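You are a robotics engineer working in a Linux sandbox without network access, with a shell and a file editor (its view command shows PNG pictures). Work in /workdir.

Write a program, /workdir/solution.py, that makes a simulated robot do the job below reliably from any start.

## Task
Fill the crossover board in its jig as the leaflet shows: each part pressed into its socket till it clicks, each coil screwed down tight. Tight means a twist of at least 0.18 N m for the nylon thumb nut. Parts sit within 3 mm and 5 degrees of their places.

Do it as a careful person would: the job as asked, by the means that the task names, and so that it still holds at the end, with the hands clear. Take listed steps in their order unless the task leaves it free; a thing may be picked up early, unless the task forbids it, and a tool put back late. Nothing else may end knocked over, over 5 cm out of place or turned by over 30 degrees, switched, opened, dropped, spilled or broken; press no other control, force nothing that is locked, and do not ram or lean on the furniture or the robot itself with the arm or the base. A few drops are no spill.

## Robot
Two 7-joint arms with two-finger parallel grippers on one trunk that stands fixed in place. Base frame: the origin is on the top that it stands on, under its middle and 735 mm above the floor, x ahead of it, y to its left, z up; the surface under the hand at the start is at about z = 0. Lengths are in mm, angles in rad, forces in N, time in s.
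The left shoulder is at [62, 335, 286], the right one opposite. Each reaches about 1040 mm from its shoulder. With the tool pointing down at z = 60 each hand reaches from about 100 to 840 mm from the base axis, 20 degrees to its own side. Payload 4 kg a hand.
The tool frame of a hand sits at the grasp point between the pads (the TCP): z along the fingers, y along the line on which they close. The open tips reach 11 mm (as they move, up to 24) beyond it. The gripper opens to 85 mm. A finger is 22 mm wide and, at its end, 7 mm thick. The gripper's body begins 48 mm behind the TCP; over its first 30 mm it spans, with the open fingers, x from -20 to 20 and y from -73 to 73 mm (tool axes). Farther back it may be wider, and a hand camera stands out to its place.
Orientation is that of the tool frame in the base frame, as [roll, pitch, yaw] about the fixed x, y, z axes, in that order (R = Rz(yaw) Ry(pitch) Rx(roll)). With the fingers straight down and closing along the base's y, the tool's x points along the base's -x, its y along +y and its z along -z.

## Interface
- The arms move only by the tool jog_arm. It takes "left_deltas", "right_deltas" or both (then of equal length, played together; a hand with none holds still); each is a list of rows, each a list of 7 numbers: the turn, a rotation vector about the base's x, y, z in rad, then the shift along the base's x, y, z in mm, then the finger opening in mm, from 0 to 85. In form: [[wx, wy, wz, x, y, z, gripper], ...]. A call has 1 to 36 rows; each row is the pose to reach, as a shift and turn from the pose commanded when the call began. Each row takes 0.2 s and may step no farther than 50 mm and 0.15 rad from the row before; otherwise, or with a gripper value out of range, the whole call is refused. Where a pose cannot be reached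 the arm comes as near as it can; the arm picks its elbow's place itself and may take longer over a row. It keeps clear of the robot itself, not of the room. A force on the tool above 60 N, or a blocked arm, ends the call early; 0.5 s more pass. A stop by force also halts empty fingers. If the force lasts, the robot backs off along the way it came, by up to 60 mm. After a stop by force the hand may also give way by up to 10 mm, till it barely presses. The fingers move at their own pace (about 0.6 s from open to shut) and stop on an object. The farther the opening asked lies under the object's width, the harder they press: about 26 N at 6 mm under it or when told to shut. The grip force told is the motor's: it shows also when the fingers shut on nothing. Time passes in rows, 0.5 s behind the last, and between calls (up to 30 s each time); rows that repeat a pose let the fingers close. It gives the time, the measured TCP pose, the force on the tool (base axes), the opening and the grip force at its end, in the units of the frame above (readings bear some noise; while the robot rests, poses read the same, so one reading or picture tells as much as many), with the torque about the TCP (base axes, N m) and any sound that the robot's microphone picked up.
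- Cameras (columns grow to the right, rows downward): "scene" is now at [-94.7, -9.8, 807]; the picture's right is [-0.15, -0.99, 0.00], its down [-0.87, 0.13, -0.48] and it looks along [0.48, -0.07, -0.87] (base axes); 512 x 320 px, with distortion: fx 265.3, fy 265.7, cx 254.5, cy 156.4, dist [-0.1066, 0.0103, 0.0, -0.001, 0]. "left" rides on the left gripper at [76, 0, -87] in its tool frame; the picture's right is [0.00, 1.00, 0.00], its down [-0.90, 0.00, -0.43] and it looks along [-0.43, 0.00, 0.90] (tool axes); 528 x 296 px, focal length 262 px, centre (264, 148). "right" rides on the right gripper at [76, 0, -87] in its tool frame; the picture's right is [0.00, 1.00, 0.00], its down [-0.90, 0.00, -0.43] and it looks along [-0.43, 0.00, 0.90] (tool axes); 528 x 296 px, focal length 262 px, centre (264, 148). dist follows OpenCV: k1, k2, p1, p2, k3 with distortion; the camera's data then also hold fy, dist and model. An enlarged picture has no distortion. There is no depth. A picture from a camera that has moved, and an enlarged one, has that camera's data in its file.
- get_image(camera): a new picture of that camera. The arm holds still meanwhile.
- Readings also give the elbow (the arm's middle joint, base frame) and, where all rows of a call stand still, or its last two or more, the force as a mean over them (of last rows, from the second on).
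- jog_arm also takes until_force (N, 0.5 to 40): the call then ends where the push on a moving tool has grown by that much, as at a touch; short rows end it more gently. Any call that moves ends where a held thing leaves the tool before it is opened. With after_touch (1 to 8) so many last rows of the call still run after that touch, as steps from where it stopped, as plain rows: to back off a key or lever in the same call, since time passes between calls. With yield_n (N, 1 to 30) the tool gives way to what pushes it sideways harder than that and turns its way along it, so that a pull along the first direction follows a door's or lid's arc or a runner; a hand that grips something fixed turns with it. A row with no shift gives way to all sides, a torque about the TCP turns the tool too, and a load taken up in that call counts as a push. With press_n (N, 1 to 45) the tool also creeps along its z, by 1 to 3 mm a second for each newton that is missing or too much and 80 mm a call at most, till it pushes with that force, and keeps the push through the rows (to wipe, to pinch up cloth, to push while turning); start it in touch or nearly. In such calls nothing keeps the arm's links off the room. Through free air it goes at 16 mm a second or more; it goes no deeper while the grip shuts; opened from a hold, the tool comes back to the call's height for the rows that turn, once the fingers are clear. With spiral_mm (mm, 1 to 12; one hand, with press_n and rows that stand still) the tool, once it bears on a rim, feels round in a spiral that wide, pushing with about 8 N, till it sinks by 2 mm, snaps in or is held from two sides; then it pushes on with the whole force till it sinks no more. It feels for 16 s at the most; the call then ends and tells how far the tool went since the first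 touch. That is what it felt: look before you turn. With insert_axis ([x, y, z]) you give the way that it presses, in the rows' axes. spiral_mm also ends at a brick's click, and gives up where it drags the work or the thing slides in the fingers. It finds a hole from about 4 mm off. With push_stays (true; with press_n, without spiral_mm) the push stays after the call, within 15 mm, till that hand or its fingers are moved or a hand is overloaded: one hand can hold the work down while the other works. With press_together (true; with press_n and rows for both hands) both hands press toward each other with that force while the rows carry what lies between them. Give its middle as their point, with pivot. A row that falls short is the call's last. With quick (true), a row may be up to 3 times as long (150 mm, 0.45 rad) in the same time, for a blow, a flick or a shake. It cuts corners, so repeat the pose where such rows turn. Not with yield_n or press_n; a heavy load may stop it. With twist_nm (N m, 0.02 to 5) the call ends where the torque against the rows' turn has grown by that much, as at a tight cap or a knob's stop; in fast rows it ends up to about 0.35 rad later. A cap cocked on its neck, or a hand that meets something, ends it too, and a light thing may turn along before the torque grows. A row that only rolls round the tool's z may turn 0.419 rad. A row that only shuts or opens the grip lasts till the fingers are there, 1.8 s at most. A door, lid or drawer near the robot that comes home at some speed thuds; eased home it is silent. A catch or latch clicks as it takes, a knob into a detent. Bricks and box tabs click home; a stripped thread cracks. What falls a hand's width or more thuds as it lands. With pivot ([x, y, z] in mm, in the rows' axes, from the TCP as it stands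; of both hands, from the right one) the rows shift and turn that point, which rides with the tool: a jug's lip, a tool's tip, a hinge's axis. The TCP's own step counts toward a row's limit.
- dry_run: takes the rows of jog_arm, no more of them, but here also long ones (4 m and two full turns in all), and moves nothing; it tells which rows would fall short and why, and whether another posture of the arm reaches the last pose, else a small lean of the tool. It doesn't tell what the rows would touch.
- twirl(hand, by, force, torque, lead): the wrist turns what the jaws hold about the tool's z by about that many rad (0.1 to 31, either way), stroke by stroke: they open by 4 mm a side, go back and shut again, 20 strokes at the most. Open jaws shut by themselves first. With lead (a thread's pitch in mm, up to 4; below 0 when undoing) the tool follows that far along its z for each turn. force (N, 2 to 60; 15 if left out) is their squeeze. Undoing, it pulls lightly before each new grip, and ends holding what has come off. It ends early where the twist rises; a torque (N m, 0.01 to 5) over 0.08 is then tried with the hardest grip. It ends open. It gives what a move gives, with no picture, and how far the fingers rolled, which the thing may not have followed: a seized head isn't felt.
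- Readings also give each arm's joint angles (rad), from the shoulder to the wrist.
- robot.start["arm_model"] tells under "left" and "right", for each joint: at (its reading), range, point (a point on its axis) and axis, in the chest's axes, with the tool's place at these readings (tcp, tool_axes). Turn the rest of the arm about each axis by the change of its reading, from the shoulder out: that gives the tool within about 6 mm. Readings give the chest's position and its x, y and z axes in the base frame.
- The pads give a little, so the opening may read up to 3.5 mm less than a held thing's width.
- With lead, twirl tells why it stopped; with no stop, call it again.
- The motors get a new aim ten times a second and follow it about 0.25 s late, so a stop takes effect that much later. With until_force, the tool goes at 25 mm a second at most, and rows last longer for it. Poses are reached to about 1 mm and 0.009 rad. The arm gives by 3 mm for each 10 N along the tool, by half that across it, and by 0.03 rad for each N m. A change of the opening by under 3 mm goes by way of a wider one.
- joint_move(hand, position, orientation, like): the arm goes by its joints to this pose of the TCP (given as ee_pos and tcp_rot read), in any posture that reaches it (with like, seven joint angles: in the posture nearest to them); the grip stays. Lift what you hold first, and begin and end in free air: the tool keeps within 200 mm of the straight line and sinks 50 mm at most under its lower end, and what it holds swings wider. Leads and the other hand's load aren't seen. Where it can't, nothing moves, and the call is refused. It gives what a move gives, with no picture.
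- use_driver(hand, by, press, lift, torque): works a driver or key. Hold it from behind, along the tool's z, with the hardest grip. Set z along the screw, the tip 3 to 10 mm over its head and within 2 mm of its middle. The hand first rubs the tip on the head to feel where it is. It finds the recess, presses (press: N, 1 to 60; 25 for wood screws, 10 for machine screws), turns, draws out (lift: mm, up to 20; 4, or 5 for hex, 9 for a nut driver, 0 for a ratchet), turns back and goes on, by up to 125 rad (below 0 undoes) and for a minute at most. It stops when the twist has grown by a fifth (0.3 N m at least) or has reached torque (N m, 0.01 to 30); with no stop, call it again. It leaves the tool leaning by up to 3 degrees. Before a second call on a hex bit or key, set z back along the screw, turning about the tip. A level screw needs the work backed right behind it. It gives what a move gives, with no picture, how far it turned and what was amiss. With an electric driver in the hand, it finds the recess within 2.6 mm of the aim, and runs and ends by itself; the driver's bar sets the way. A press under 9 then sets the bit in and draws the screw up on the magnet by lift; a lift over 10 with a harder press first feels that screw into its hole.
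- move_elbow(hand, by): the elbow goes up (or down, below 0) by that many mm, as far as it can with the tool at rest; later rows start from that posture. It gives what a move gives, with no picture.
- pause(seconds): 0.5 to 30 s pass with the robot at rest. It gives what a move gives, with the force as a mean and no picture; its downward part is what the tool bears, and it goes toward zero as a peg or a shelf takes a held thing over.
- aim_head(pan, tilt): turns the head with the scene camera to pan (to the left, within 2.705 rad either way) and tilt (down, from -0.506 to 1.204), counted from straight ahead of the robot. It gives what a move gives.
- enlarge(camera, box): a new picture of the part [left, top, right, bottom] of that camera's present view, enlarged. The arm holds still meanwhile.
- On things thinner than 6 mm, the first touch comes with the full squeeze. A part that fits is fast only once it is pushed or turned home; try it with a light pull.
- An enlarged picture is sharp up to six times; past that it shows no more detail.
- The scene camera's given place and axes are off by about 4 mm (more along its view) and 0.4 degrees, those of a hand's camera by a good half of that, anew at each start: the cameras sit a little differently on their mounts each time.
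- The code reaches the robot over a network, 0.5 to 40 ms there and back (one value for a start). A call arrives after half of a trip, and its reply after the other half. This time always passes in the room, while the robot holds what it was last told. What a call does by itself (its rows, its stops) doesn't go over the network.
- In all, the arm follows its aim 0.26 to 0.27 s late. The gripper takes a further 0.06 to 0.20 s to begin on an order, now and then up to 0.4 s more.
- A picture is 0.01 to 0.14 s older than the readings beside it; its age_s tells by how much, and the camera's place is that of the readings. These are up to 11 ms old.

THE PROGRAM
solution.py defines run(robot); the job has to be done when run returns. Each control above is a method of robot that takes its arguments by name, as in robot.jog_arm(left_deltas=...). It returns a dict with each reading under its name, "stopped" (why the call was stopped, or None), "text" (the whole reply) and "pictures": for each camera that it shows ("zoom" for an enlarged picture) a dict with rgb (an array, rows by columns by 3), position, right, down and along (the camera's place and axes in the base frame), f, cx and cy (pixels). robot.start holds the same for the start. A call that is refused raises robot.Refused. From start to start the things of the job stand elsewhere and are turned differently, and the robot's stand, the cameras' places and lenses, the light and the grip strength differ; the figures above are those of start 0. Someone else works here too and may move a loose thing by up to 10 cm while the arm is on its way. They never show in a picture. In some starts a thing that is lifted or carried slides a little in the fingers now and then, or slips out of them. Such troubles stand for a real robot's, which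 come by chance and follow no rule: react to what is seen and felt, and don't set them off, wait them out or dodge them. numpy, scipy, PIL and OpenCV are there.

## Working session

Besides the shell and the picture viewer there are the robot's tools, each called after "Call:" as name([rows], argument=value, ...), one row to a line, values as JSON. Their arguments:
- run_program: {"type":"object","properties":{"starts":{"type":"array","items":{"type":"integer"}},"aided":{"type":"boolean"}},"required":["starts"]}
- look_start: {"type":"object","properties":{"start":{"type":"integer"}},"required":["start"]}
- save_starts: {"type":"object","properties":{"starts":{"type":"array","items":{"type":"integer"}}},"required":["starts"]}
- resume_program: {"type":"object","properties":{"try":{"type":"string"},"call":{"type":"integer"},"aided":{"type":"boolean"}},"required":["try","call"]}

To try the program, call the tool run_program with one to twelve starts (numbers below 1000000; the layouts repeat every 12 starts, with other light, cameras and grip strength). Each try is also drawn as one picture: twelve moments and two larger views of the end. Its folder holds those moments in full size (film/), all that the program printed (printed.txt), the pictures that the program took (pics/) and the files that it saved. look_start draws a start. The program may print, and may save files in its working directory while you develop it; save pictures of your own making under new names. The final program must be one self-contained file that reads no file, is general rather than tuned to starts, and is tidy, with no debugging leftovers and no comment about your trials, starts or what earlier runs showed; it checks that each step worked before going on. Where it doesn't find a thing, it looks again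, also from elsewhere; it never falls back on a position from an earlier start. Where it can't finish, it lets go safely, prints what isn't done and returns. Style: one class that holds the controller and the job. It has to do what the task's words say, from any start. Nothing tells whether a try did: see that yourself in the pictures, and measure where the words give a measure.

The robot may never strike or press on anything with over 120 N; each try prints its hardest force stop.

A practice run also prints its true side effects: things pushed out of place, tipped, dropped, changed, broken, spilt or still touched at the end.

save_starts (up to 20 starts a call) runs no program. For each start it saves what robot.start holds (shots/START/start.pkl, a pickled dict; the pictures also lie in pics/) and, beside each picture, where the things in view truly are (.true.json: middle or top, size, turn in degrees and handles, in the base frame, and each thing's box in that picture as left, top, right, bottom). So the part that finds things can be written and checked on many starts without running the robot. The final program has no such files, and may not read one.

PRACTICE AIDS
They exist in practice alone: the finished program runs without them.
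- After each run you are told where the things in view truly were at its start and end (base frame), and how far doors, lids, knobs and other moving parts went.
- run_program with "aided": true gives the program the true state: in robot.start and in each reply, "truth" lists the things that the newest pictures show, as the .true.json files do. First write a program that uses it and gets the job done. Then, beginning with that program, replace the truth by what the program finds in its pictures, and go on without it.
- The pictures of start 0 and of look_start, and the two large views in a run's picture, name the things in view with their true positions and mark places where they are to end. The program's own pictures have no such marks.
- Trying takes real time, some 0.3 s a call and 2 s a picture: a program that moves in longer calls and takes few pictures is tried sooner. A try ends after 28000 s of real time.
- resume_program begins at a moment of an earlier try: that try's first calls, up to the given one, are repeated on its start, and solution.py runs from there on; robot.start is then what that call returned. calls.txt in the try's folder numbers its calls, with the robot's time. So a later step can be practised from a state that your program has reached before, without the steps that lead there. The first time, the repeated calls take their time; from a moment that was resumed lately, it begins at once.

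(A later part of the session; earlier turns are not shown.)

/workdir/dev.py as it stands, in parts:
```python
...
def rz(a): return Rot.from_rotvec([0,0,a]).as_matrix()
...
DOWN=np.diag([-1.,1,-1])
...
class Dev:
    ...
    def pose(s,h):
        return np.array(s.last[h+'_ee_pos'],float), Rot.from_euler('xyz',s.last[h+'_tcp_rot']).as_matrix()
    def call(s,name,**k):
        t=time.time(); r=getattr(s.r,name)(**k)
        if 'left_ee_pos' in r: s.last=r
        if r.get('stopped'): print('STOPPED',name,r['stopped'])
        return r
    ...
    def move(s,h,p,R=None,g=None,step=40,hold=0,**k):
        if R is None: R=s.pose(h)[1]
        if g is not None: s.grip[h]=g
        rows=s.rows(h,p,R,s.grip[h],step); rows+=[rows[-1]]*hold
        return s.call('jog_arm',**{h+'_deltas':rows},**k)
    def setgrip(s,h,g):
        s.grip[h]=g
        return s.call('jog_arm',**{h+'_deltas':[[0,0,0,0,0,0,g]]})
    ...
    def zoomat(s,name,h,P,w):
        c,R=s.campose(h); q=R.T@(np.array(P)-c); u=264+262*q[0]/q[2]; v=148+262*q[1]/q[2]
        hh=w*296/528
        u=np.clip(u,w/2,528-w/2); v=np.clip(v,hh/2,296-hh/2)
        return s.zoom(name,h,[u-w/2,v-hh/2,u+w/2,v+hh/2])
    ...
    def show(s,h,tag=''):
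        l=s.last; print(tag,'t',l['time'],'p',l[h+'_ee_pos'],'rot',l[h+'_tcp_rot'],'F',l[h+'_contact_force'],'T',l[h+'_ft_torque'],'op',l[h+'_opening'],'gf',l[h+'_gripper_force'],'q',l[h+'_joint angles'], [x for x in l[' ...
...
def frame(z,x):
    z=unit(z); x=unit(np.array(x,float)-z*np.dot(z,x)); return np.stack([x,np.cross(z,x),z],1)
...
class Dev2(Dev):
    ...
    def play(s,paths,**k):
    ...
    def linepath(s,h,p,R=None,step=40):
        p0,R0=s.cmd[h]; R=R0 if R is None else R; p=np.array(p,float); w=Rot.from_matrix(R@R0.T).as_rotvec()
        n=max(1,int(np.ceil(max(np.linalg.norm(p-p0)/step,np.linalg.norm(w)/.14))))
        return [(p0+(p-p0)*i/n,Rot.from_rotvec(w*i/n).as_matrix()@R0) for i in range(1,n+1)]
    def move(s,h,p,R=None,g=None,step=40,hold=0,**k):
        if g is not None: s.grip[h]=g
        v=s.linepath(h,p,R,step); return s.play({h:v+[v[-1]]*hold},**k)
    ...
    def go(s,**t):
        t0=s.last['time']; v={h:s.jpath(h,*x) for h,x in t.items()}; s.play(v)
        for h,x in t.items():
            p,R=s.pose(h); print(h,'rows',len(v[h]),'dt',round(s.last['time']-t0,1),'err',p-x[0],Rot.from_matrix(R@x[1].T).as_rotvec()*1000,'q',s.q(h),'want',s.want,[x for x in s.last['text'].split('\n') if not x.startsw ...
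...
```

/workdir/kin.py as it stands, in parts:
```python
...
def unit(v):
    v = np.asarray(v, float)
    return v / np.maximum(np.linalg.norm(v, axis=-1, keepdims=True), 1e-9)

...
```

View /workdir/start0/pics/000_scene.png

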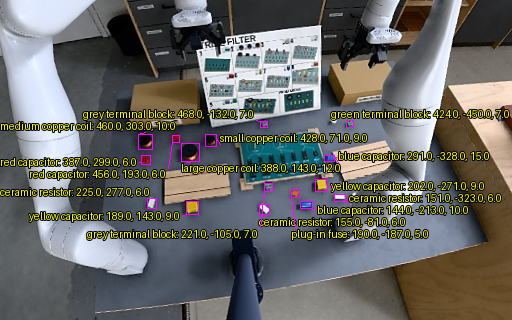

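```bash
cd /workdir; cat e3.py; cat off.py; cat t2.py; cat ba.py ba2.py; cat sheet.py; ls runs/*; cat shots/0/pics/000_scene.true.json | head -c 2500
```

```text
def run(robot):
    d=Dev2(robot); T=time.time()
    OUT=rz(np.pi)@DOWN
    park={'left':([330,480,260],rz(.5)@OUT),'right':([330,-520,260],rz(-.5)@OUT)}
    d.go(**park)
    B=np.array([315,-130,20])
    for h,sg in (('right',1),('left',-1)):
        for k,(yaw,tilt,dist) in enumerate([(30,25,330),(-30,5,300),(-70,20,300),(30,0,260),(110,20,300),(110,-10,260)]):
            R=rz(sg*(yaw+(25 if sg<0 else 0))*D)@ry(-tilt*D)@OUT
            p=d.lookpose(B,R,dist); d.go(**{h:(p,R)}); d.call('pause',seconds=.5); print('  settled',d.pose(h)[0]-p)
            d.zoomat(f'cal_{h}{k}',h,B,340)
        d.fine(h,p,R,3)
        if h=='left':
            for n,P in dict(fuse=[190,-187,5],blue=[144,-213,10],yel=[189,143,9],grey=[221,-105,7],res=[155,-81,6],red=[456,193,6],coil=[388,143,12]).items():
                az=np.arctan2(P[1]-335,P[0]-62)
                if n=='yel': az=-.2; P0=P
                for k,(yaw,tilt) in enumerate([(-50,15),(50,-10)]):
                    R=rz(az+yaw*D)@ry(-tilt*D)@OUT
                    if n=='yel': R=rz(-.6+yaw*D*.3)@ry(10*D)@OUT
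                    d.go(left=(d.lookpose(P,R,200),R)); d.call('pause',seconds=.5); d.zoomat(f'{n}{k}',h,P,100 if n!='coil' else 160)
        else:
            for n,P in dict(nut=[404,-621,7],green=[424,-450,7]).items():
                az=np.arctan2(P[1]+335,P[0]-62)
                for k,(yaw,tilt) in enumerate([(-50,15),(50,-10)]):
                    R=rz(az+yaw*D)@ry(-tilt*D)@OUT
                    d.go(right=(d.lookpose(P,R,200),R)); d.call('pause',seconds=.5); d.zoomat(f'{n}{k}',h,P,100)
        d.go(**{h:park[h]})
    # dry handover
    H=np.array([380,60,130.]); c=np.sqrt(.5)
    zA=np.array([0,-c,-c]); zB=np.array([0,c,-c])
    RA=frame(zA,zB); RB=frame(zB,[1,0,0])
    d.grip['left']=20; d.grip['right']=18
    pA=H-zA*(24-3.5)+zB*12; pB=H-zB*24
    d.go(left=(pA,RA),right=(pB-zB*50,RB))
    for k in (20,8,3,0):
        d.move('right',pB-zB*k,step=10,hold=1); d.show('right',f'gap{k+1} want {pB-zB*k}')
    d.shot('hoL','left'); d.shot('hoR','right')
    d.grip['left']=30; d.move('left',pA,hold=3); d.move('right',pB+zB*10,step=5,hold=1); d.show('right',f'between {pB+zB*10}')
    d.shot('hoL2','left'); d.shot('hoR2','right')
    print('real',time.time()-T)
import pickle,glob,time,json
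for f in sorted(glob.glob('/workdir/src/*.py')): exec(compile(open(f).read(),f,'exec'))
np.set_printoptions(precision=2,suppress=True,linewidth=200)
def draw(name,T,v,im=None,col=(0,255,0)):
    im=v.rgb[:,:,::-1].copy() if im is None else im; o=outline(name,T,v,v.blinds)
    for p,w in zip(o.pixels,o.weight):
        if w>0: cv2.circle(im,(int(round(p[0]*8)),int(round(p[1]*8))),10,col if w>.5 else (0,200,255),-1,cv2.LINE_AA,3)
    return im
def tile(ims,cols,scale=1,out='/workdir/my/a.png'):
    h,w=ims[0].shape[:2]; ims=[cv2.resize(i,(int(w*scale),int(h*scale)),interpolation=cv2.INTER_AREA) for i in ims]
    while len(ims)%cols: ims.append(ims[0]*0)
    cv2.imwrite(out,np.vstack([np.hstack(ims[i:i+cols]) for i in range(0,len(ims),cols)]))
def label(im,t): cv2.putText(im,t,(3,16),0,.55,(0,0,0),3); cv2.putText(im,t,(3,16),0,.55,(0,255,255),1); return im
def big(name,T,v,size=440,mm=26):
    c=project(v,T[:3,3]); s=size/(2*mm*pixels_per_mm(v,T[:3,3])); M=np.array([[s,0,size/2-s*c[0]],[0,s,size/2-s*c[1]]])
    w=Record(**vars(v)); w.rgb=cv2.warpAffine(v.rgb,M,(size,size),flags=cv2.INTER_CUBIC); w.f=v.f*s; w.centre=v.centre*s+M[:,2]
    return draw(name,T,w)
exec(open('off.py').read())
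XC=pickle.load(open('my/cal0.pkl','rb'))
E={e['name']:e for e in pickle.load(open('runs/006_start0/log.pkl','rb'))}
def view(n,h):
    e=E[n]; s=e['state']; d=XC[6+6*(h=='left'):][:6]; c=e['pic']
    T=pose(s[h+'_ee_pos'],Rotation.from_euler('xyz',s[h+'_tcp_rot']).as_matrix())
    return Record(rgb=c['rgb'],f=c['f'],centre=np.array([c['cx'],c['cy']]),T=T@pose(d[:3]+[76,0,-87],axes([-.4321,0,.9018],Y)@spin(d[3:]/1000)),tensor=None,colours={},blinds=moved(T,finger_solids(85)))
ims=[]
for n,k,h,P in [('fuse','fuse','left',[190,-187,5]),('blue','blue capacitor','left',[144,-213,10]),('yel','yellow capacitor','left',[189,143,9]),('grey','grey terminal block','left',[221,-105,7]),('res','resistor','left',[155,-81,6]),('red','red capacitor','left',[456,193,6]),('coil','large coil','left',[388,143,12]),('nut','thumb nut','right',[404,-621,7]),('green','green terminal block','right',[424,-450,7])]:
    V=[view(n+'0',h),view(n+'1',h)]; kd=KINDS[k]; t=time.time()
    if kd.bore: Rs=np.eye(3)[None]
    else: Rs=np.concatenate([turn(2,np.arange(0,360,6)*DEG)@turn(0,s*90*DEG) for s in ((1,-1) if kd.keyed else (1,))])
    g=np.arange(-8,8.1,1.3); sh=np.array([[a,b,0] for a in g for b in g])
    fits=rough_fits(k,V,pose([P[0],P[1],kd.half[2 if kd.bore else 1]],Rs),sh,.8,4); t1=time.time()
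    J=sorted([judge(k,V,fine_fit(k,V,T,(T,stiffness_of(np.eye(3),(5,5,5),(20,20,20))))) for T in fits],key=lambda j:-j.score)
    j=J[0]; print(n,round(t1-t,2),round(time.time()-t1,2),np.array([x.score for x in J]),np.array([j.edges,j.colour,j.pins]),j.T[:3,3],j.T[2,:3]/DEG,j.T[:3,2])
    if n in('fuse','res','nut'):
        T=j.T.copy()
        if n!='nut': T[:3,:3]=axes(T[:3,2]*[1,1,0],T[:3,0]*[1,1,0])
        else: T[:3,:3]=np.eye(3)
        T[2,3]=kd.half[2 if kd.bore else 1]
        T=fine_fit(k,V,T,(T,stiffness_of(np.eye(3),(5,5,.01),(.01,.01,20))),(.7,.5,.4)); print(judge(k,V,T).score)
        ims+=[big(k,t,v,mm=19) for t in (j.T,T) for v in V]
tile(ims,4,1)
import pickle,numpy as np,cv2
from scipy.spatial.transform import Rotation
from scipy.optimize import least_squares
np.set_printoptions(precision=2,suppress=True,linewidth=200)
exec(open('kin.py').read())
L=[e for e in pickle.load(open('runs/006_start0/log.pkl','rb')) if e['name'].startswith('cal')]
st=pickle.load(open('shots/0/start.pkl','rb'))
A={h:Arm(st['arm_model'][h],st['chest position']) for h in('left','right')}
def axes(c):
    U,_,V=np.linalg.svd(np.array([c['right'],c['down'],c['along']]).T); return U@V
def proj(c,p,R,P):
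    q=(P-p)@R; return np.stack([c['cx']+c['f']*q[...,0]/q[...,2],c['cy']+c['f']*q[...,1]/q[...,2]],-1)
G=[]
for y,s in zip(np.linspace(-54.5,-280,7),[8,21,24,21,21,24,8]): G+=[[317-s/2,y],[317+s/2,y]]
for y,s in zip(np.linspace(-59,-275,6),[10,18,13,10,18,10]): G+=[[270,y+s/2],[270,y-s/2]]
G=np.c_[G,np.full(26,22.)]
def rings(c,p,R,G,rad):
    out=[]
    rgb=c['rgb'].astype('f4'); g=(rgb[...,0]+rgb[...,1])/2-rgb[...,2]*.7
    s=5; n=int((rad+3.5)*s); u=np.arange(-n,n+1)/s; X,Y=np.meshgrid(u,u)
    t=np.arange(-16,17)/s; r=np.hypot(*np.meshgrid(t,t)); T=np.exp(-((r-1.9)/.7)**2).astype('f4')
    for k in range(0,26,2):
        Ms=[]
        for P in G[k:k+2]:
            uv=proj(c,p,R,P+np.stack([X,Y,X*0],-1)).astype('f4')
            im=cv2.remap(g,uv[...,0],uv[...,1],cv2.INTER_CUBIC); Ms.append(cv2.matchTemplate(im,T,cv2.TM_CCOEFF_NORMED))
        for P,M in zip(G[k:k+2],Ms):
            MM=np.minimum(*Ms) if rad>2 else M
            j,i=np.unravel_index(MM.argmax(),M.shape)
            if MM.max()<.55 or min(i,j)==0 or max(i,j)==len(M)-1: out.append([np.nan]*2); continue
            dx=.5*(MM[j,i-1]-MM[j,i+1])/(MM[j,i-1]+MM[j,i+1]-2*MM[j,i]); dy=.5*(MM[j-1,i]-MM[j+1,i])/(MM[j-1,i]+MM[j+1,i]-2*MM[j,i])
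            m=len(M)//2; out.append(proj(c,p,R,P+[(i+dx-m)/s,(j+dy-m)/s,0]))
    return np.array(out)
cams=[(e['pic']['position'].copy(),axes(e['pic'])) for e in L]
for it,rad in enumerate((8,1.8,1.2)):
    obs=[rings(e['pic'],*cm,G,rad) for e,cm in zip(L,cams)]; print([int(np.isfinite(o[:,0]).sum()) for o in obs])
    def res(x):
        P=x[:78].reshape(26,3); d=x[78:].reshape(-1,6); r=[]
        for e,o,dd in zip(L,obs,d):
            c=e['pic']; r.append(np.nan_to_num(proj(c,c['position']+dd[:3],axes(c)@Rotation.from_rotvec(dd[3:]/300).as_matrix(),P)-o).ravel()); r.append(dd*.01)
        return np.concatenate(r)
    s=least_squares(res,np.r_[G.ravel(),np.zeros(6*len(L))],loss='soft_l1',f_scale=.2)
    G=s.x[:78].reshape(26,3); d=s.x[78:].reshape(-1,6); print('med',np.median(np.abs(s.fun[s.fun!=0])))
    cams=[(e['pic']['position']+dd[:3],axes(e['pic'])@Rotation.from_rotvec(dd[3:]/300).as_matrix()) for e,dd in zip(L,d)]
print(np.c_[(G[::2]+G[1::2])/2,G[1::2]-G[::2]])
pickle.dump((obs,G),open('my/obs.pkl','wb'))
for src in('cam','tool','fk'):
  for intr in (0,1):
    def base(e):
        h='left' if 'left' in e['name'] else 'right'; c=e['pic']
        if src=='cam': return c['position'],axes(c)
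        if src=='tool': p=np.array(e['state'][h+'_ee_pos']); R=Rotation.from_euler('xyz',e['state'][h+'_tcp_rot']).as_matrix()
        else: P,R=A[h].forward(e['state'][h+'_joint angles']); p=P[-1]
        return p+R@[76,0,-87], R@np.array([[0,1,0],[-.9018,0,-.4321],[-.4321,0,.9018]]).T
    def res2(x):
        P=x[:78].reshape(26,3); r=[]
        for e,o in zip(L,obs):
            k=78+6*('left' in e['name']); dd=x[k:k+6]; p,R=base(e); c=dict(e['pic']); c['f']*=1+intr*x[90+('left' in e['name'])]/100
            r.append(np.nan_to_num(proj(c,p+R@dd[:3],R@Rotation.from_rotvec(dd[3:]/1000).as_matrix(),P)-o).ravel())
        return np.concatenate(r)
    s=least_squares(res2,np.r_[G.ravel(),np.zeros(14)],loss='soft_l1',f_scale=.3)
    f=s.fun.reshape(12,26,2); 
    print(src,'med',np.median(np.abs(f[f!=0])).round(3),s.x[78:],'z',s.x[2:78:3].mean().round(2)); 
    if intr==0: print('   per view',np.array([np.median(v[v[:,0]!=0],0) for v in f]).T); Gs=s.x[:78].reshape(26,3)
    if intr==0 and src=='cam': print(np.c_[(Gs[::2]+Gs[1::2])/2,Gs[1::2]-Gs[::2]])
src=open('ba.py').read(); exec(src[:src.index('G=[]')])
obs,_=pickle.load(open('my/obs.pkl','rb'))
G=[]
for y,s in zip(np.linspace(114,-114,7),[8,21,24,21,21,24,8]): G+=[[-s/2,y],[s/2,y]]
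for y,s in zip(np.linspace(110,-110,6),[10.5,18,13,10.5,18,10.5]): G+=[[-48,y+s/2],[-48,y-s/2]]
G=np.c_[G,np.zeros(26)]
RC=np.array([[0,1,0],[-.9018,0,-.4321],[-.4321,0,.9018]]).T; U,_,V=np.linalg.svd(RC); RC=U@V
def tool(e,h): return np.array(e['state'][h+'_ee_pos']),Rotation.from_euler('xyz',e['state'][h+'_tcp_rot']).as_matrix()
def cam(e,h,x):
    p,R=tool(e,h); dd=x[6+6*(h=='left'):][:6]
    return p+R@(dd[:3]+[76,0,-87]),R@RC@Rotation.from_rotvec(dd[3:]/1000).as_matrix()
def res(x,use,fs=0):
    P=G@Rotation.from_rotvec(x[3:6]/1000).as_matrix().T+x[:3]; r=[]
    for i in use:
        e=L[i]; h='left' if 'left' in e['name'] else 'right'; p,R=cam(e,h,x); d=x[20+6*i:26+6*i]; c=dict(e['pic']); c['f']*=1+fs*x[18+(h=='left')]/100
        r+=[np.nan_to_num(proj(c,p+d[:3],Rotation.from_rotvec(d[3:]/1000).as_matrix()@R,P)-obs[i]).ravel()/.05,d[:3]/.12,d[3:]/.4]
    return np.concatenate(r+[x[6:9]/3,x[12:15]/3,x[9:12]/5,x[15:18]/5])
if __name__=='__main__':
  for use,fs in ((range(12),1),(range(12),0),([0,2,4,6,8,10],0),([1,3,5,7,9,11],0),([2,5,8,11],0),([1,4,7,10],0)):
    s=least_squares(res,np.r_[315,-170,20,np.zeros(17+72)],args=(use,fs),loss='soft_l1',f_scale=2)
    print(s.x[:20],round(s.cost))
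    if len(use)==12 and not fs: X=s.x; print(s.x[20:].reshape(12,6).T); pickle.dump(X,open('my/cal0.pkl','wb'))
import sys,pickle,cv2,numpy as np,glob
def sheet(run,names=None,cols=3,scale=1.0,out='/workdir/my/sheet.png'):
    L=pickle.load(open(glob.glob(f'/workdir/runs/{run}*/log.pkl')[0],'rb'))
    ims=[]
    for e in L:
        if names and not any(e['name'].startswith(n) for n in names): continue
        im=cv2.resize(e['pic']['rgb'][:,:,::-1],(int(528*scale),int(296*scale)),interpolation=cv2.INTER_CUBIC if scale>1 else cv2.INTER_AREA).copy()
        cv2.putText(im,e['name'],(3,14),0,.5,(0,255,255),1); ims.append(im)
    while len(ims)%cols: ims.append(ims[0]*0)
    cv2.imwrite(out,np.vstack([np.hstack(ims[i:i+cols]) for i in range(0,len(ims),cols)]))
if __name__=='__main__':
    sheet(sys.argv[1],sys.argv[4:] or None,int(sys.argv[2]),float(sys.argv[3]))
runs/002_start1:
pics

runs/003_start0:
board_zoom.png
calls.txt
film
film.png
leaf1_zoom.png
leaf2_zoom.png
leaf3_zoom.png
leaf4_zoom.png
leaf_zoom.png
parts_zoom.png
pics
printed.txt
rack_zoom.png
solution.py

runs/004_start0:
calls.txt
film
film.png
log.pkl
pics
printed.txt
solution.py

runs/005_start0:
calls.txt
film
film.png
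log.pkl
pics
printed.txt
solution.py

runs/006_start0:
calls.txt
film
film.png
log.pkl
pics
printed.txt
solution.py
{"time_s": 0.0, "things": [{"name": "large copper coil", "centre": [388.0, 143.0, 12.0], "size": [55.0, 55.0, 24.0], "yaw": 136.0, "tilt": 0, "foot_top_z": [0.0, 24.0], "box": [181, 143, 199, 161]}, {"name": "medium copper coil", "centre": [460.0, 303.0, 10.0], "size": [45.0, 45.0, 20.0], "yaw": 170.0, "tilt": 0, "foot_top_z": [0.0, 20.0], "box": [138, 134, 152, 149]}, {"name": "small copper coil", "centre": [428.0, 71.0, 9.0], "size": [35.0, 35.0, 17.0], "yaw": 0.0, "tilt": 0, "foot_top_z": [0.0, 17.0], "box": [205, 134, 216, 146]}, {"name": "blue capacitor", "centre": [144.0, -213.0, 10.0], "size": [20.0, 20.0, 40.0], "yaw": -98.0, "tilt": 90, "foot_top_z": [0.0, 20.0], "box": [300, 201, 313, 208]}, {"name": "ceramic resistor", "centre": [225.0, 277.0, 6.0], "size": [11.0, 30.0, 22.0], "yaw": 73.0, "tilt": 90, "foot_top_z": [0.0, 11.0], "box": [147, 198, 156, 208]}, {"name": "yellow capacitor", "centre": [202.0, -271.0, 9.0], "size": [18.0, 32.0, 34.0], "yaw": 84.0, "tilt": 90, "foot_top_z": [0.0, 18.0], "box": [315, 179, 327, 191]}, {"name": "ceramic resistor", "centre": [155.0, -81.0, 6.0], "size": [11.0, 30.0, 22.0], "yaw": -53.0, "tilt": 90, "foot_top_z": [0.0, 11.0], "box": [259, 204, 269, 214]}, {"name": "ceramic resistor", "centre": [151.0, -323.0, 6.0], "size": [11.0, 30.0, 22.0], "yaw": 168.0, "tilt": 90, "foot_top_z": [0.0, 11.0], "box": [334, 194, 345, 201]}, {"name": "yellow capacitor", "centre": [189.0, 143.0, 9.0], "size": [18.0, 32.0, 34.0], "yaw": 177.0, "tilt": 90, "foot_top_z": [0.0, 18.0], "box": [186, 201, 198, 214]}, {"name": "blue capacitor", "centre": [291.0, -328.0, 15.0], "size": [20.0, 20.0, 40.0], "yaw": -87.0, "tilt": 62, "foot_top_z":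 [-3.0, 33.0], "box": [324, 155, 334, 161]}, {"name": "green terminal block", "centre": [424.0, -450.0, 7.0], "size": [21.0, 14.0, 23.0], "yaw": 1.0, "tilt": 90, "foot_top_z": [0.0, 14.0], "box": [346, 120, 353, 127]}, {"name": "red capacitor", "centre": [387.0, 299.0, 6.0], "size": [26.0, 11.0, 26.0], "yaw": -113.0, "tilt": 90, "foot_top_z": [0.0, 11.0], "box": [141, 155, 150, 164]}, {"name": "plug-in fuse", "centre": [190.0, -187.0, 5.0], "size": [20.0, 9.0, 22.0], "yaw": 54.0, "tilt": 90, "foot_top_z": [0.0, 9.0], "box": [291, 189, 299, 197]}, {"name": "grey terminal block", "centre": [468.0, -132.0, 7.0], "size": [21.0, 14.0, 23.0], "yaw": -78.0, "tilt": 90, "foot_top_z": [0.0, 14.0], "box": [260, 121, 267, 127]}, {"name": "red capacitor", "centre": [456.0, 193.0, 6.0], "size": [26.0, 11.0, 2
```

```bash
cd /workdir; cat > e4.py <<'EOF'
def tipz(g): return np.sqrt(57.5**2-(g/2-5.5)**2)-33.3
def run(robot):
    d=Dev2(robot); T=time.time()
    OUT=rz(np.pi)@DOWN
    d.grip={'left':70,'right':38}
    RL=rz(-.6)@OUT; RR=rz(-.3)@OUT
    d.go(left=([388.4,143.2,75],RL),right=([403.6,-620.5,75],RR))
    d.play({'left':d.linepath('left',[388.4,143.2,26],step=20),'right':d.linepath('right',[403.6,-620.5,27.5],step=20)})
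    d.grip={'left':45,'right':14}
    d.play({'left':[d.cmd['left']],'right':[d.cmd['right']]}); d.show('left','shut'); d.show('right','shut')
    d.play({'left':d.linepath('left',[388.4,143.2,100]),'right':d.linepath('right',[403.6,-620.5,100])}); d.show('left','up'); d.show('right','up')
    d.zoomat('coil_in','left',d.pose('left')[0]+[0,0,-12],240); d.zoomat('nut_in','right',d.pose('right')[0]+[0,0,-20],140)
    S=np.array([372,-82.,0])
    d.go(left=(S+[0,0,80],RL)); d.show('left','over')
    d.move('left',S+[0,0,37],step=5,until_force=6); d.show('left','down')
    d.setgrip('left',68); d.show('left','open')
    d.move('left',S+[0,0,110]); d.zoomat('coil_on','left',S+[0,0,35],200)
    RR=rz(.5)@OUT
    d.go(left=([400,250,200],RL),right=(S+[0,0,82],RR)); d.show('right','over')
    d.move('right',S+[0,0,64],step=2,until_force=3); d.show('right','down')
    d.zoomat('nut_on','right',S+[0,0,50],140)
    for k in range(4):
        t=time.time(); r=d.call('twirl',hand='right',by=31,lead=1.0,torque=0.25); d.show('right','twirl'); print(time.time()-t,{k:v for k,v in r.items() if not k.startswith(('left','right','pic','text','chest','head','truth'))})
        d.zoomat(f'nut_t{k}','right',S+[0,0,50],140)
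        if r['stopped'] or 'twist' in r['text']: break
    print('real',time.time()-T)
EOF
cat dev.py kin.py e4.py > solution.py
```

```text
(no output)
```

Call:
run_program(starts=[0])

```text
start 0: the program ran to its end; ended at 192 s after 20 calls; force stops 0; side effects: none; picture: runs/007_start0/film.png
truly, at the start (base frame, mm): large copper coil middle [388.0, 143.0, 12.0], turned 136.0 degrees; medium copper coil middle [460.0, 303.0, 10.0], turned 170.0 degrees; small copper coil middle [428.0, 71.0, 9.0], turned 0.0 degrees; blue capacitor middle [144.0, -213.0, 10.0], turned -98.0 degrees; ceramic resistor middle [225.0, 277.0, 6.0], turned 73.0 degrees; yellow capacitor middle [202.0, -271.0, 9.0], turned 84.0 degrees; ceramic resistor middle [155.0, -81.0, 6.0], turned -53.0 degrees; ceramic resistor middle [151.0, -323.0, 6.0], turned 168.0 degrees; yellow capacitor middle [189.0, 143.0, 9.0], turned 177.0 degrees; blue capacitor middle [291.0, -328.0, 15.0], turned -87.0 degrees; green terminal block middle [424.0, -450.0, 7.0], turned 1.0 degrees; red capacitor middle [387.0, 299.0, 6.0], turned -113.0 degrees; plug-in fuse middle [190.0, -187.0, 5.0], turned 54.0 degrees; grey terminal block middle [468.0, -132.0, 7.0], turned -78.0 degrees; red capacitor middle [456.0, 193.0, 6.0], turned 89.0 degrees; grey terminal block middle [221.0, -105.0, 7.0], turned 95.0 degrees
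truly, at the end (base frame, mm): large copper coil middle [412.0, 33.0, 20.0], turned 140.0 degrees; medium copper coil middle [460.0, 303.0, 10.0], turned 170.0 degrees; small copper coil middle [429.0, 74.0, 9.0], turned 0.0 degrees; blue capacitor middle [144.0, -213.0, 10.0], turned -98.0 degrees; ceramic resistor middle [225.0, 277.0, 6.0], turned 73.0 degrees; yellow capacitor middle [202.0, -271.0, 9.0], turned 84.0 degrees; ceramic resistor middle [155.0, -81.0, 6.0], turned -53.0 degrees; ceramic resistor middle [151.0, -323.0, 6.0], turned 168.0 degrees; yellow capacitor middle [189.0, 143.0, 9.0], turned 177.0 degrees; blue capacitor middle [292.0, -328.0, 15.0], turned -84.0 degrees; red capacitor middle [387.0, 299.0, 6.0], turned -113.0 degrees; plug-in fuse middle [190.0, -187.0, 5.0], turned 54.0 degrees; grey terminal block middle [468.0, -132.0, 7.0], turned -78.0 degrees; red capacitor middle [456.0, 193.0, 6.0], turned 89.0 degrees; grey terminal block middle [221.0, -105.0, 7.0], turned 95.0 degrees; nylon thumb nut middle [372.0, -82.0, 45.0], turned -74.0 degrees
ed pose is now the measured one']
down t 13.1 p [372.1, -81.1, 36.9] rot [3.14, 0.0, -0.604] F [0.3, 0.0, -0.8] T [0.03, -0.03, -0.03] op 45.2 gf 0.0 q [1.068, 0.812, 0.246, 1.599, -0.26, 0.764, -0.103] []
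open t 14.2 p [372.1, -81.3, 37.1] rot [3.14, 0.0, -0.604] F [-0.4, -0.2, 0.5] T [0.02, 0.0, -0.01] op 68.4 gf 0.1 q [1.068, 0.81, 0.246, 1.6, -0.26, 0.764, -0.103] []
left rows 9 dt 3.3 err [ 2.4 -0.4  1.2] [ 2.44  0.75 -2.  ] q [ 0.53  0.24  0.36  1.97 -0.1   0.95  0.48] want [ 0.67  0.54 -0.    1.98  0.    0.62 -0.17] []
right rows 14 dt 3.3 err [ 1.2 -1.6  1. ] [-0.44 -2.52 -3.  ] q [ 0.53  0.55 -0.18  1.98  0.16  0.63 -0.33] want [ 0.67  0.54 -0.    1.98  0.    0.62 -0.17] []
over t 18.5 p [373.2, -83.6, 83.0] rot [3.14, -0.002, 0.497] F [-0.1, 0.0, -1.2] T [0.03, -0.03, -0.01] op 23.6 gf 23.7 q [0.532, 0.548, -0.182, 1.977, 0.162, 0.628, -0.325] []
STOPPED jog_arm stopped in row 8 (right hand): the force on the tool changed by as much as was asked; the commanded pose now lies on the row's line, as far along as the tool got
down t 20.6 p [372.7, -82.0, 72.0] rot [-3.14, -0.002, 0.497] F [0.5, 0.0, -0.1] T [0.13, 0.03, 0.02] op 23.3 gf 23.4 q [0.539, 0.571, -0.178, 1.988, 0.168, 0.595, -0.33] ["stopped in row 8 (right hand): the force on the tool changed by as much as was asked; the commanded pose now lies on the row's line, as far along as the tool got"]
twirl t 82.8 p [371.1, -82.2, 69.0] rot [-3.136, 0.007, 3.116] F [0.2, 0.1, -0.3] T [0.02, -0.04, 0.01] op 35.3 gf 0.0 q [1.297, 0.724, 0.923, 2.021, -0.808, 0.808, -3.06] ['fingers rolled: 16.232', 'strokes: 6']
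104.9270544052124 {'stopped': None, 'time': 82.8, 'fingers rolled': 16.232, 'strokes': 6}
twirl t 153.8 p [372.2, -82.3, 66.2] rot [-3.134, 0.0, 3.105] F [-0.9, 0.6, 0.1] T [-0.01, -0.01, -0.03] op 35.3 gf 0.1 q [1.293, 0.74, 0.932, 2.014, -0.822, 0.824, -3.054] ['fingers rolled: 15.708', 'strokes: 6']
149.878582239151 {'stopped': None, 'time': 153.8, 'fingers rolled': 15.708, 'strokes': 6}
STOPPED twirl the twist at the wrist rose to the torque asked for
twirl t 192.1 p [372.3, -82.8, 64.7] rot [3.138, -0.009, -1.592] F [-0.3, -0.5, -0.6] T [-0.01, 0.02, -0.01] op 35.3 gf 0.2 q [1.03, 0.616, 0.511, 2.004, -0.476, 0.648, -1.799] ['fingers rolled: 5.603', 'strokes: 4', 'stopped: the twist at the wrist rose to the torque asked for']
91.1667754650116 {'stopped': 'the twist at the wrist rose to the torque asked for', 'time': 192.1, 'fingers rolled': 5.603, 'strokes': 4}
real 388.54091119766235
```

```bash
cd /workdir; cut -c1-330 runs/007_start0/printed.txt | head -14; cat runs/007_start0/calls.txt | cut -c1-200; python3 sheet.py 007 3 0.9
```

```text
left rows 20 dt 5.0 err [ 0.1 -1.   0.5] [-3.01 -1.58  3.  ] q [ 0.69  0.52  0.23  2.06 -0.22  0.57  0.3 ] want [-0.7   0.63  0.    1.81 -0.    0.7   0.4 ] []
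right rows 22 dt 5.0 err [ 0.6  0.2 -0.2] [ 0.93 -2.38  2.  ] q [-0.72  0.63 -0.02  1.81  0.01  0.7   0.39] want [-0.7   0.63  0.    1.81 -0.    0.7   0.4 ] []
shut t 7.2 p [387.1, 143.7, 26.2] rot [3.14, 0.002, -0.599] F [0.6, 0.8, 0.1] T [-0.04, 0.03, -0.01] op 55.8 gf 25.6 q [0.641, 0.639, 0.176, 2.096, -0.258, 0.428, 0.337] []
shut t 7.2 p [402.8, -621.6, 28.4] rot [-3.14, 0.0, -0.302] F [-0.2, 0.7, 0.1] T [0.0, -0.02, 0.02] op 23.6 gf 23.8 q [-0.717, 0.724, -0.014, 1.84, 0.014, 0.578, 0.393] []
up t 8.3 p [387.3, 144.1, 98.9] rot [3.14, 0.002, -0.599] F [0.7, -0.2, -1.3] T [0.02, -0.03, 0.0] op 55.8 gf 25.7 q [0.695, 0.471, 0.246, 2.044, -0.185, 0.648, 0.271] []
up t 8.3 p [404.1, -620.3, 102.1] rot [-3.14, -0.002, -0.302] F [-0.1, -0.4, -0.5] T [-0.01, 0.01, -0.04] op 23.6 gf 24.1 q [-0.716, 0.583, -0.016, 1.791, 0.01, 0.768, 0.391] []
STOPPED jog_arm stopped in row 6 (left hand): the held thing left the tool; the commanded pose is now the measured one
left rows 6 dt 2.3 err [-0.5 -1.2  2.1] [-1.31  0.9  -4.  ] q [ 1.09  0.74  0.27  1.57 -0.24  0.87 -0.12] want [ 0.92  0.73 -0.    1.56  0.    0.84 -0.32] ['stopped in row 6 (left hand): the held thing left the tool; the commanded pose is now the measured one']
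over t 10.6 p [371.5, -83.2, 82.1] rot [3.14, 0.0, -0.604] F [-0.3, 0.3, -0.1] T [-0.04, 0.02, -0.02] op 45.2 gf 0.1 q [1.087, 0.738, 0.272, 1.567, -0.243, 0.869, -0.12] ['stopped in row 6 (left hand): the held thing left the tool; the commanded pose is now the measured one']
down t 13.1 p [372.1, -81.1, 36.9] rot [3.14, 0.0, -0.604] F [0.3, 0.0, -0.8] T [0.03, -0.03, -0.03] op 45.2 gf 0.0 q [1.068, 0.812, 0.246, 1.599, -0.26, 0.764, -0.103] []
open t 14.2 p [372.1, -81.3, 37.1] rot [3.14, 0.0, -0.604] F [-0.4, -0.2, 0.5] T [0.02, 0.0, -0.01] op 68.4 gf 0.1 q [1.068, 0.81, 0.246, 1.6, -0.26, 0.764, -0.103] []
left rows 9 dt 3.3 err [ 2.4 -0.4  1.2] [ 2.44  0.75 -2.  ] q [ 0.53  0.24  0.36  1.97 -0.1   0.95  0.48] want [ 0.67  0.54 -0.    1.98  0.    0.62 -0.17] []
right rows 14 dt 3.3 err [ 1.2 -1.6  1. ] [-0.44 -2.52 -3.  ] q [ 0.53  0.55 -0.18  1.98  0.16  0.63 -0.33] want [ 0.67  0.54 -0.    1.98  0.    0.62 -0.17] []
over t 18.5 p [373.2, -83.6, 83.0] rot [3.14, -0.002, 0.497] F [-0.1, 0.0, -1.2] T [0.03, -0.03, -0.01] op 23.6 gf 23.7 q [0.532, 0.548, -0.182, 1.977, 0.162, 0.628, -0.325] []
1 5.0 s jog_arm
2 6.1 s jog_arm
3 7.2 s jog_arm
4 8.3 s jog_arm
5 8.3 s enlarge
6 8.3 s enlarge
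7 10.6 s jog_arm
8 13.1 s jog_arm
9 14.2 s jog_arm
10 15.2 s jog_arm
11 15.2 s enlarge
12 18.5 s jog_arm
13 20.6 s jog_arm
14 20.6 s enlarge
15 82.8 s twirl
16 82.8 s enlarge
17 153.8 s twirl
18 153.8 s enlarge
19 192.1 s twirl
20 192.1 s enlarge
```

View /workdir/my/sheet.png

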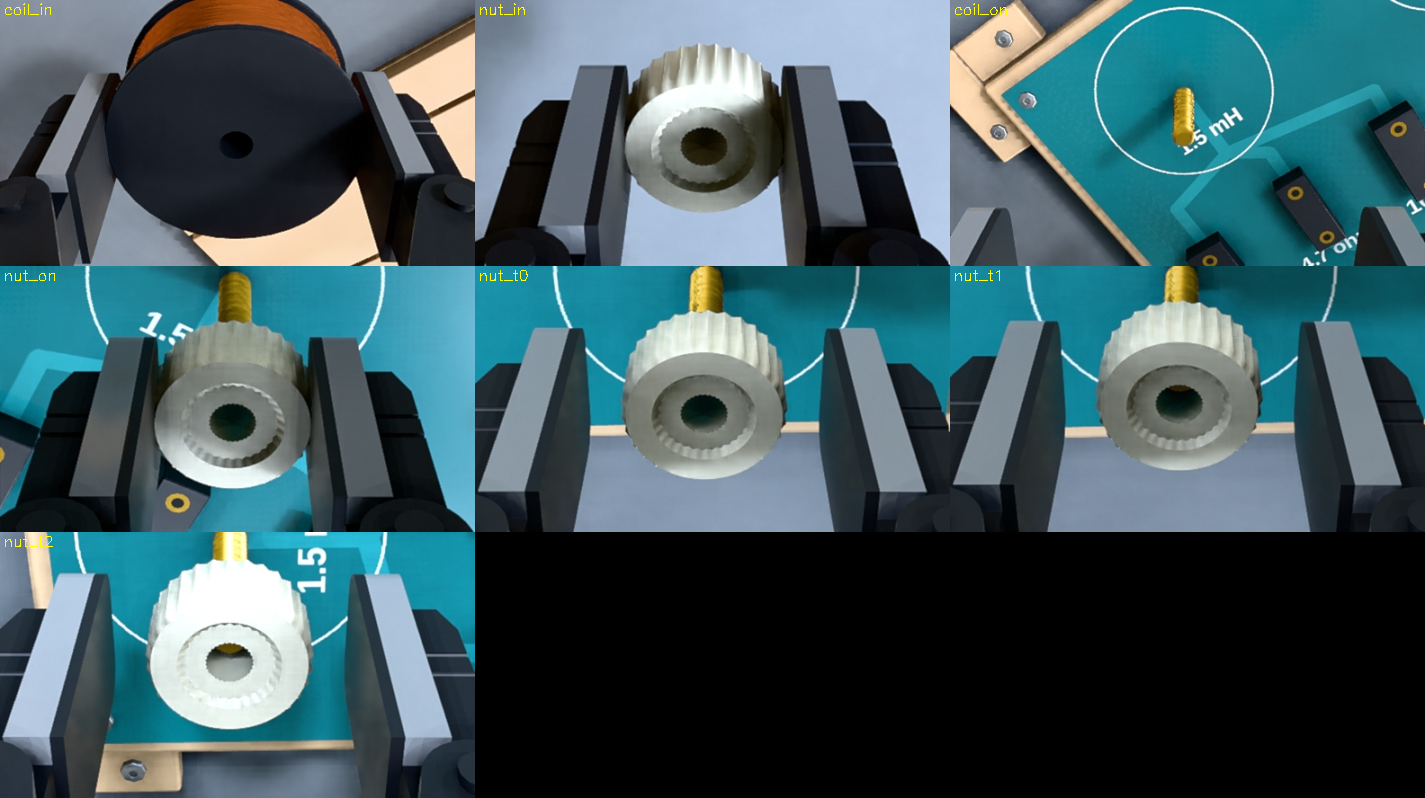

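```bash
cd /workdir
cat > e5.py <<'EOF'
def tipz(g): return np.sqrt(57.5**2-(g/2-5.5)**2)-33.3
OUT=rz(np.pi)@DOWN
def run(robot):
    d=Dev2(robot); T=time.time(); print('clock',T%10000)
    try: (exA if abs(robot.start['pictures']['scene']['position'][0]+94.7)<.06 else exB)(d)
    finally: print('real',time.time()-T)
def exA(d):
    d.grip={'left':70,'right':38}
    RL=rz(-.6)@OUT; RR=rz(-.3)@OUT
    d.go(left=([388.4,143.2,75],RL),right=([403.6,-620.5,75],RR))
    d.play({'left':d.linepath('left',[388.4,143.2,21],step=20),'right':d.linepath('right',[403.6,-620.5,27.5],step=20)})
    d.grip={'left':45,'right':14}
    d.play({'left':[d.cmd['left']],'right':[d.cmd['right']]}); d.show('left','shut')
    d.play({'left':d.linepath('left',[388.4,143.2,85]),'right':d.linepath('right',[403.6,-620.5,100])})
    d.zoomat('coil_in','left',d.pose('left')[0]+[0,0,-8],300)
    S=np.array([372,-82.,0])
    d.go(left=(S+[0,0,76],RL)); d.show('left','over'); d.zoomat('coil_in2','left',d.pose('left')[0]+[0,0,-8],300)
    d.move('left',S+[0,0,32],step=5,until_force=6); d.show('left','down')
    d.setgrip('left',68); d.show('left','open')
    d.move('left',S+[0,0,110]); d.zoomat('coil_on','left',S+[0,0,35],200)
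    az=np.arctan2(253,310); RR=rz(az+2.4)@OUT
    d.go(left=([400,250,200],RL),right=(S+[0,0,82],RR)); d.show('right','over')
    d.move('right',S+[0,0,64],step=2,until_force=3); d.show('right','down')
    z=d.pose('right')[0][2]; tot=0
    for k in range(7):
        t=time.time(); n=12; a=.4
        d.grip['right']=14
        path=[(S+[0,0,z-(tot+a*i)/6.283],rz(-a*i)@RR) for i in range(1,n+1)]
        d.play({'right':path},twist_nm=.2); d.show('right',f'stroke{k}'); tot+=a*n
        if d.last['stopped']: break
        d.setgrip('right',32)
        d.play({'right':[(S+[0,0,z-tot/6.283],rz(-a*i)@RR) for i in range(n-1,-1,-1)]}); d.setgrip('right',14); print(time.time()-t,d.last['time'])
    t=time.time(); r=d.call('twirl',hand='right',by=12,lead=1.0,torque=0.3); d.show('right','twirl'); print(time.time()-t)
    d.zoomat('nut_t','right',S+[0,0,50],140)
def mat(p,R):
    T=np.eye(4); T[:3,:3]=R; T[:3,3]=p; return T
def plug(d,n,A,B,P,top,size,zoff,cover,S,xdir,err=(0,0,0)):
    L,Tk,H=size; top=unit([*top,0]); c=np.sqrt(.5); sg=1 if A=='right' else -1
    RP=frame(top,np.cross([0,0,1],top)); TP=mat([*P,Tk/2],RP)
    RA=frame([0,0,-1],-top); pA=TP[:3,3]+top*zoff; pA[2]=2+tipz(L)
    d.grip[A]=L+14; d.grip[B]=Tk+14
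    d.go(**{A:(pA+[0,0,50],RA),B:([400,60+sg*200,220],OUT)}); d.move(A,pA,step=20,hold=1); d.setgrip(A,max(0,L-9)); d.show(A,'shut')
    G=np.linalg.inv(mat(*d.pose(A)))@TP; G[1,3]=0
    d.move(A,pA+[0,0,70]); d.zoomat(n+'A',A,(mat(*d.pose(A))@G)[:3,3],160)
    Hh=np.array([400,0,110.]); zA=np.array([0,sg*c,-c]); zB=np.array([0,-sg*c,-c]); RA=frame(zA,zB); RB=frame(zB,[1,0,0])
    pA=Hh-RA@G[:3,3]; pB=Hh-zB*(H/2-cover+tipz(Tk))
    d.go(**{A:(pA,RA),B:(pB-zB*60,RB)}); d.zoomat(n+'hB',B,Hh,140)
    pB+=d.pose(A)[0]-pA
    d.move(B,pB,step=15,hold=1); d.show(B,'around'); d.setgrip(B,max(0,Tk-9)); d.show(B,'Bshut'); d.show(A,'A')
    GB=np.linalg.inv(mat(*d.pose(B)))@mat(*d.pose(A))@G; GB[1,3]=0
    d.setgrip(A,L+14); d.show(B,'Aopen'); d.move(A,pA-zA*70); d.zoomat(n+'mA',A,Hh,100); d.zoomat(n+'mB',B,Hh,140)
    RB=frame([0,0,-1],xdir); p=np.array([*S,20.7+H/2])-RB@GB[:3,3]+err
    d.go(**{A:([400,-100-sg*350,220],OUT),B:(p+[0,0,40],RB)}); d.move(B,p+[0,0,9],step=15,hold=2); d.show(B,f'over {p}')
    d.zoomat(n+'o',B,[*S,25],140)
    for z in (6,5,4,3,2,1,0,-1,-2,-3,-4,-5,-6):
        d.move(B,p+[0,0,z],hold=2); l=d.last; print(z,np.array(l[B+'_ee_pos'])-p,l[B+'_contact_force'],l[B+'_ft_torque'],[x for x in l['text'].split('\n') if not x.startswith(('left','right','time','chest','head'))])
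        if l[B+'_contact_force'][2]>22: break
    d.zoomat(n+'i',B,[*S,25],140)
    d.move(B,d.pose(B)[0]+[0,0,1.5],hold=2); d.show(B,'pull')
    d.setgrip(B,Tk+10); d.move(B,p+[0,0,80]); d.zoomat(n+'e',B,[*S,25],140)
def exB(d):
    plug(d,'yel','right','left',(191.7,143.1),(1,.01),(32,18,28),-3,18,(315,-132),[1,0,0])
    plug(d,'fuse','right','left',(186.9,-185.1),(-.8,.59),(20,9,16),-12,8,(267,-148),[0,-1,0])
EOF
cat dev.py kin.py e5.py > solution.py
```

```text
(no output)
```

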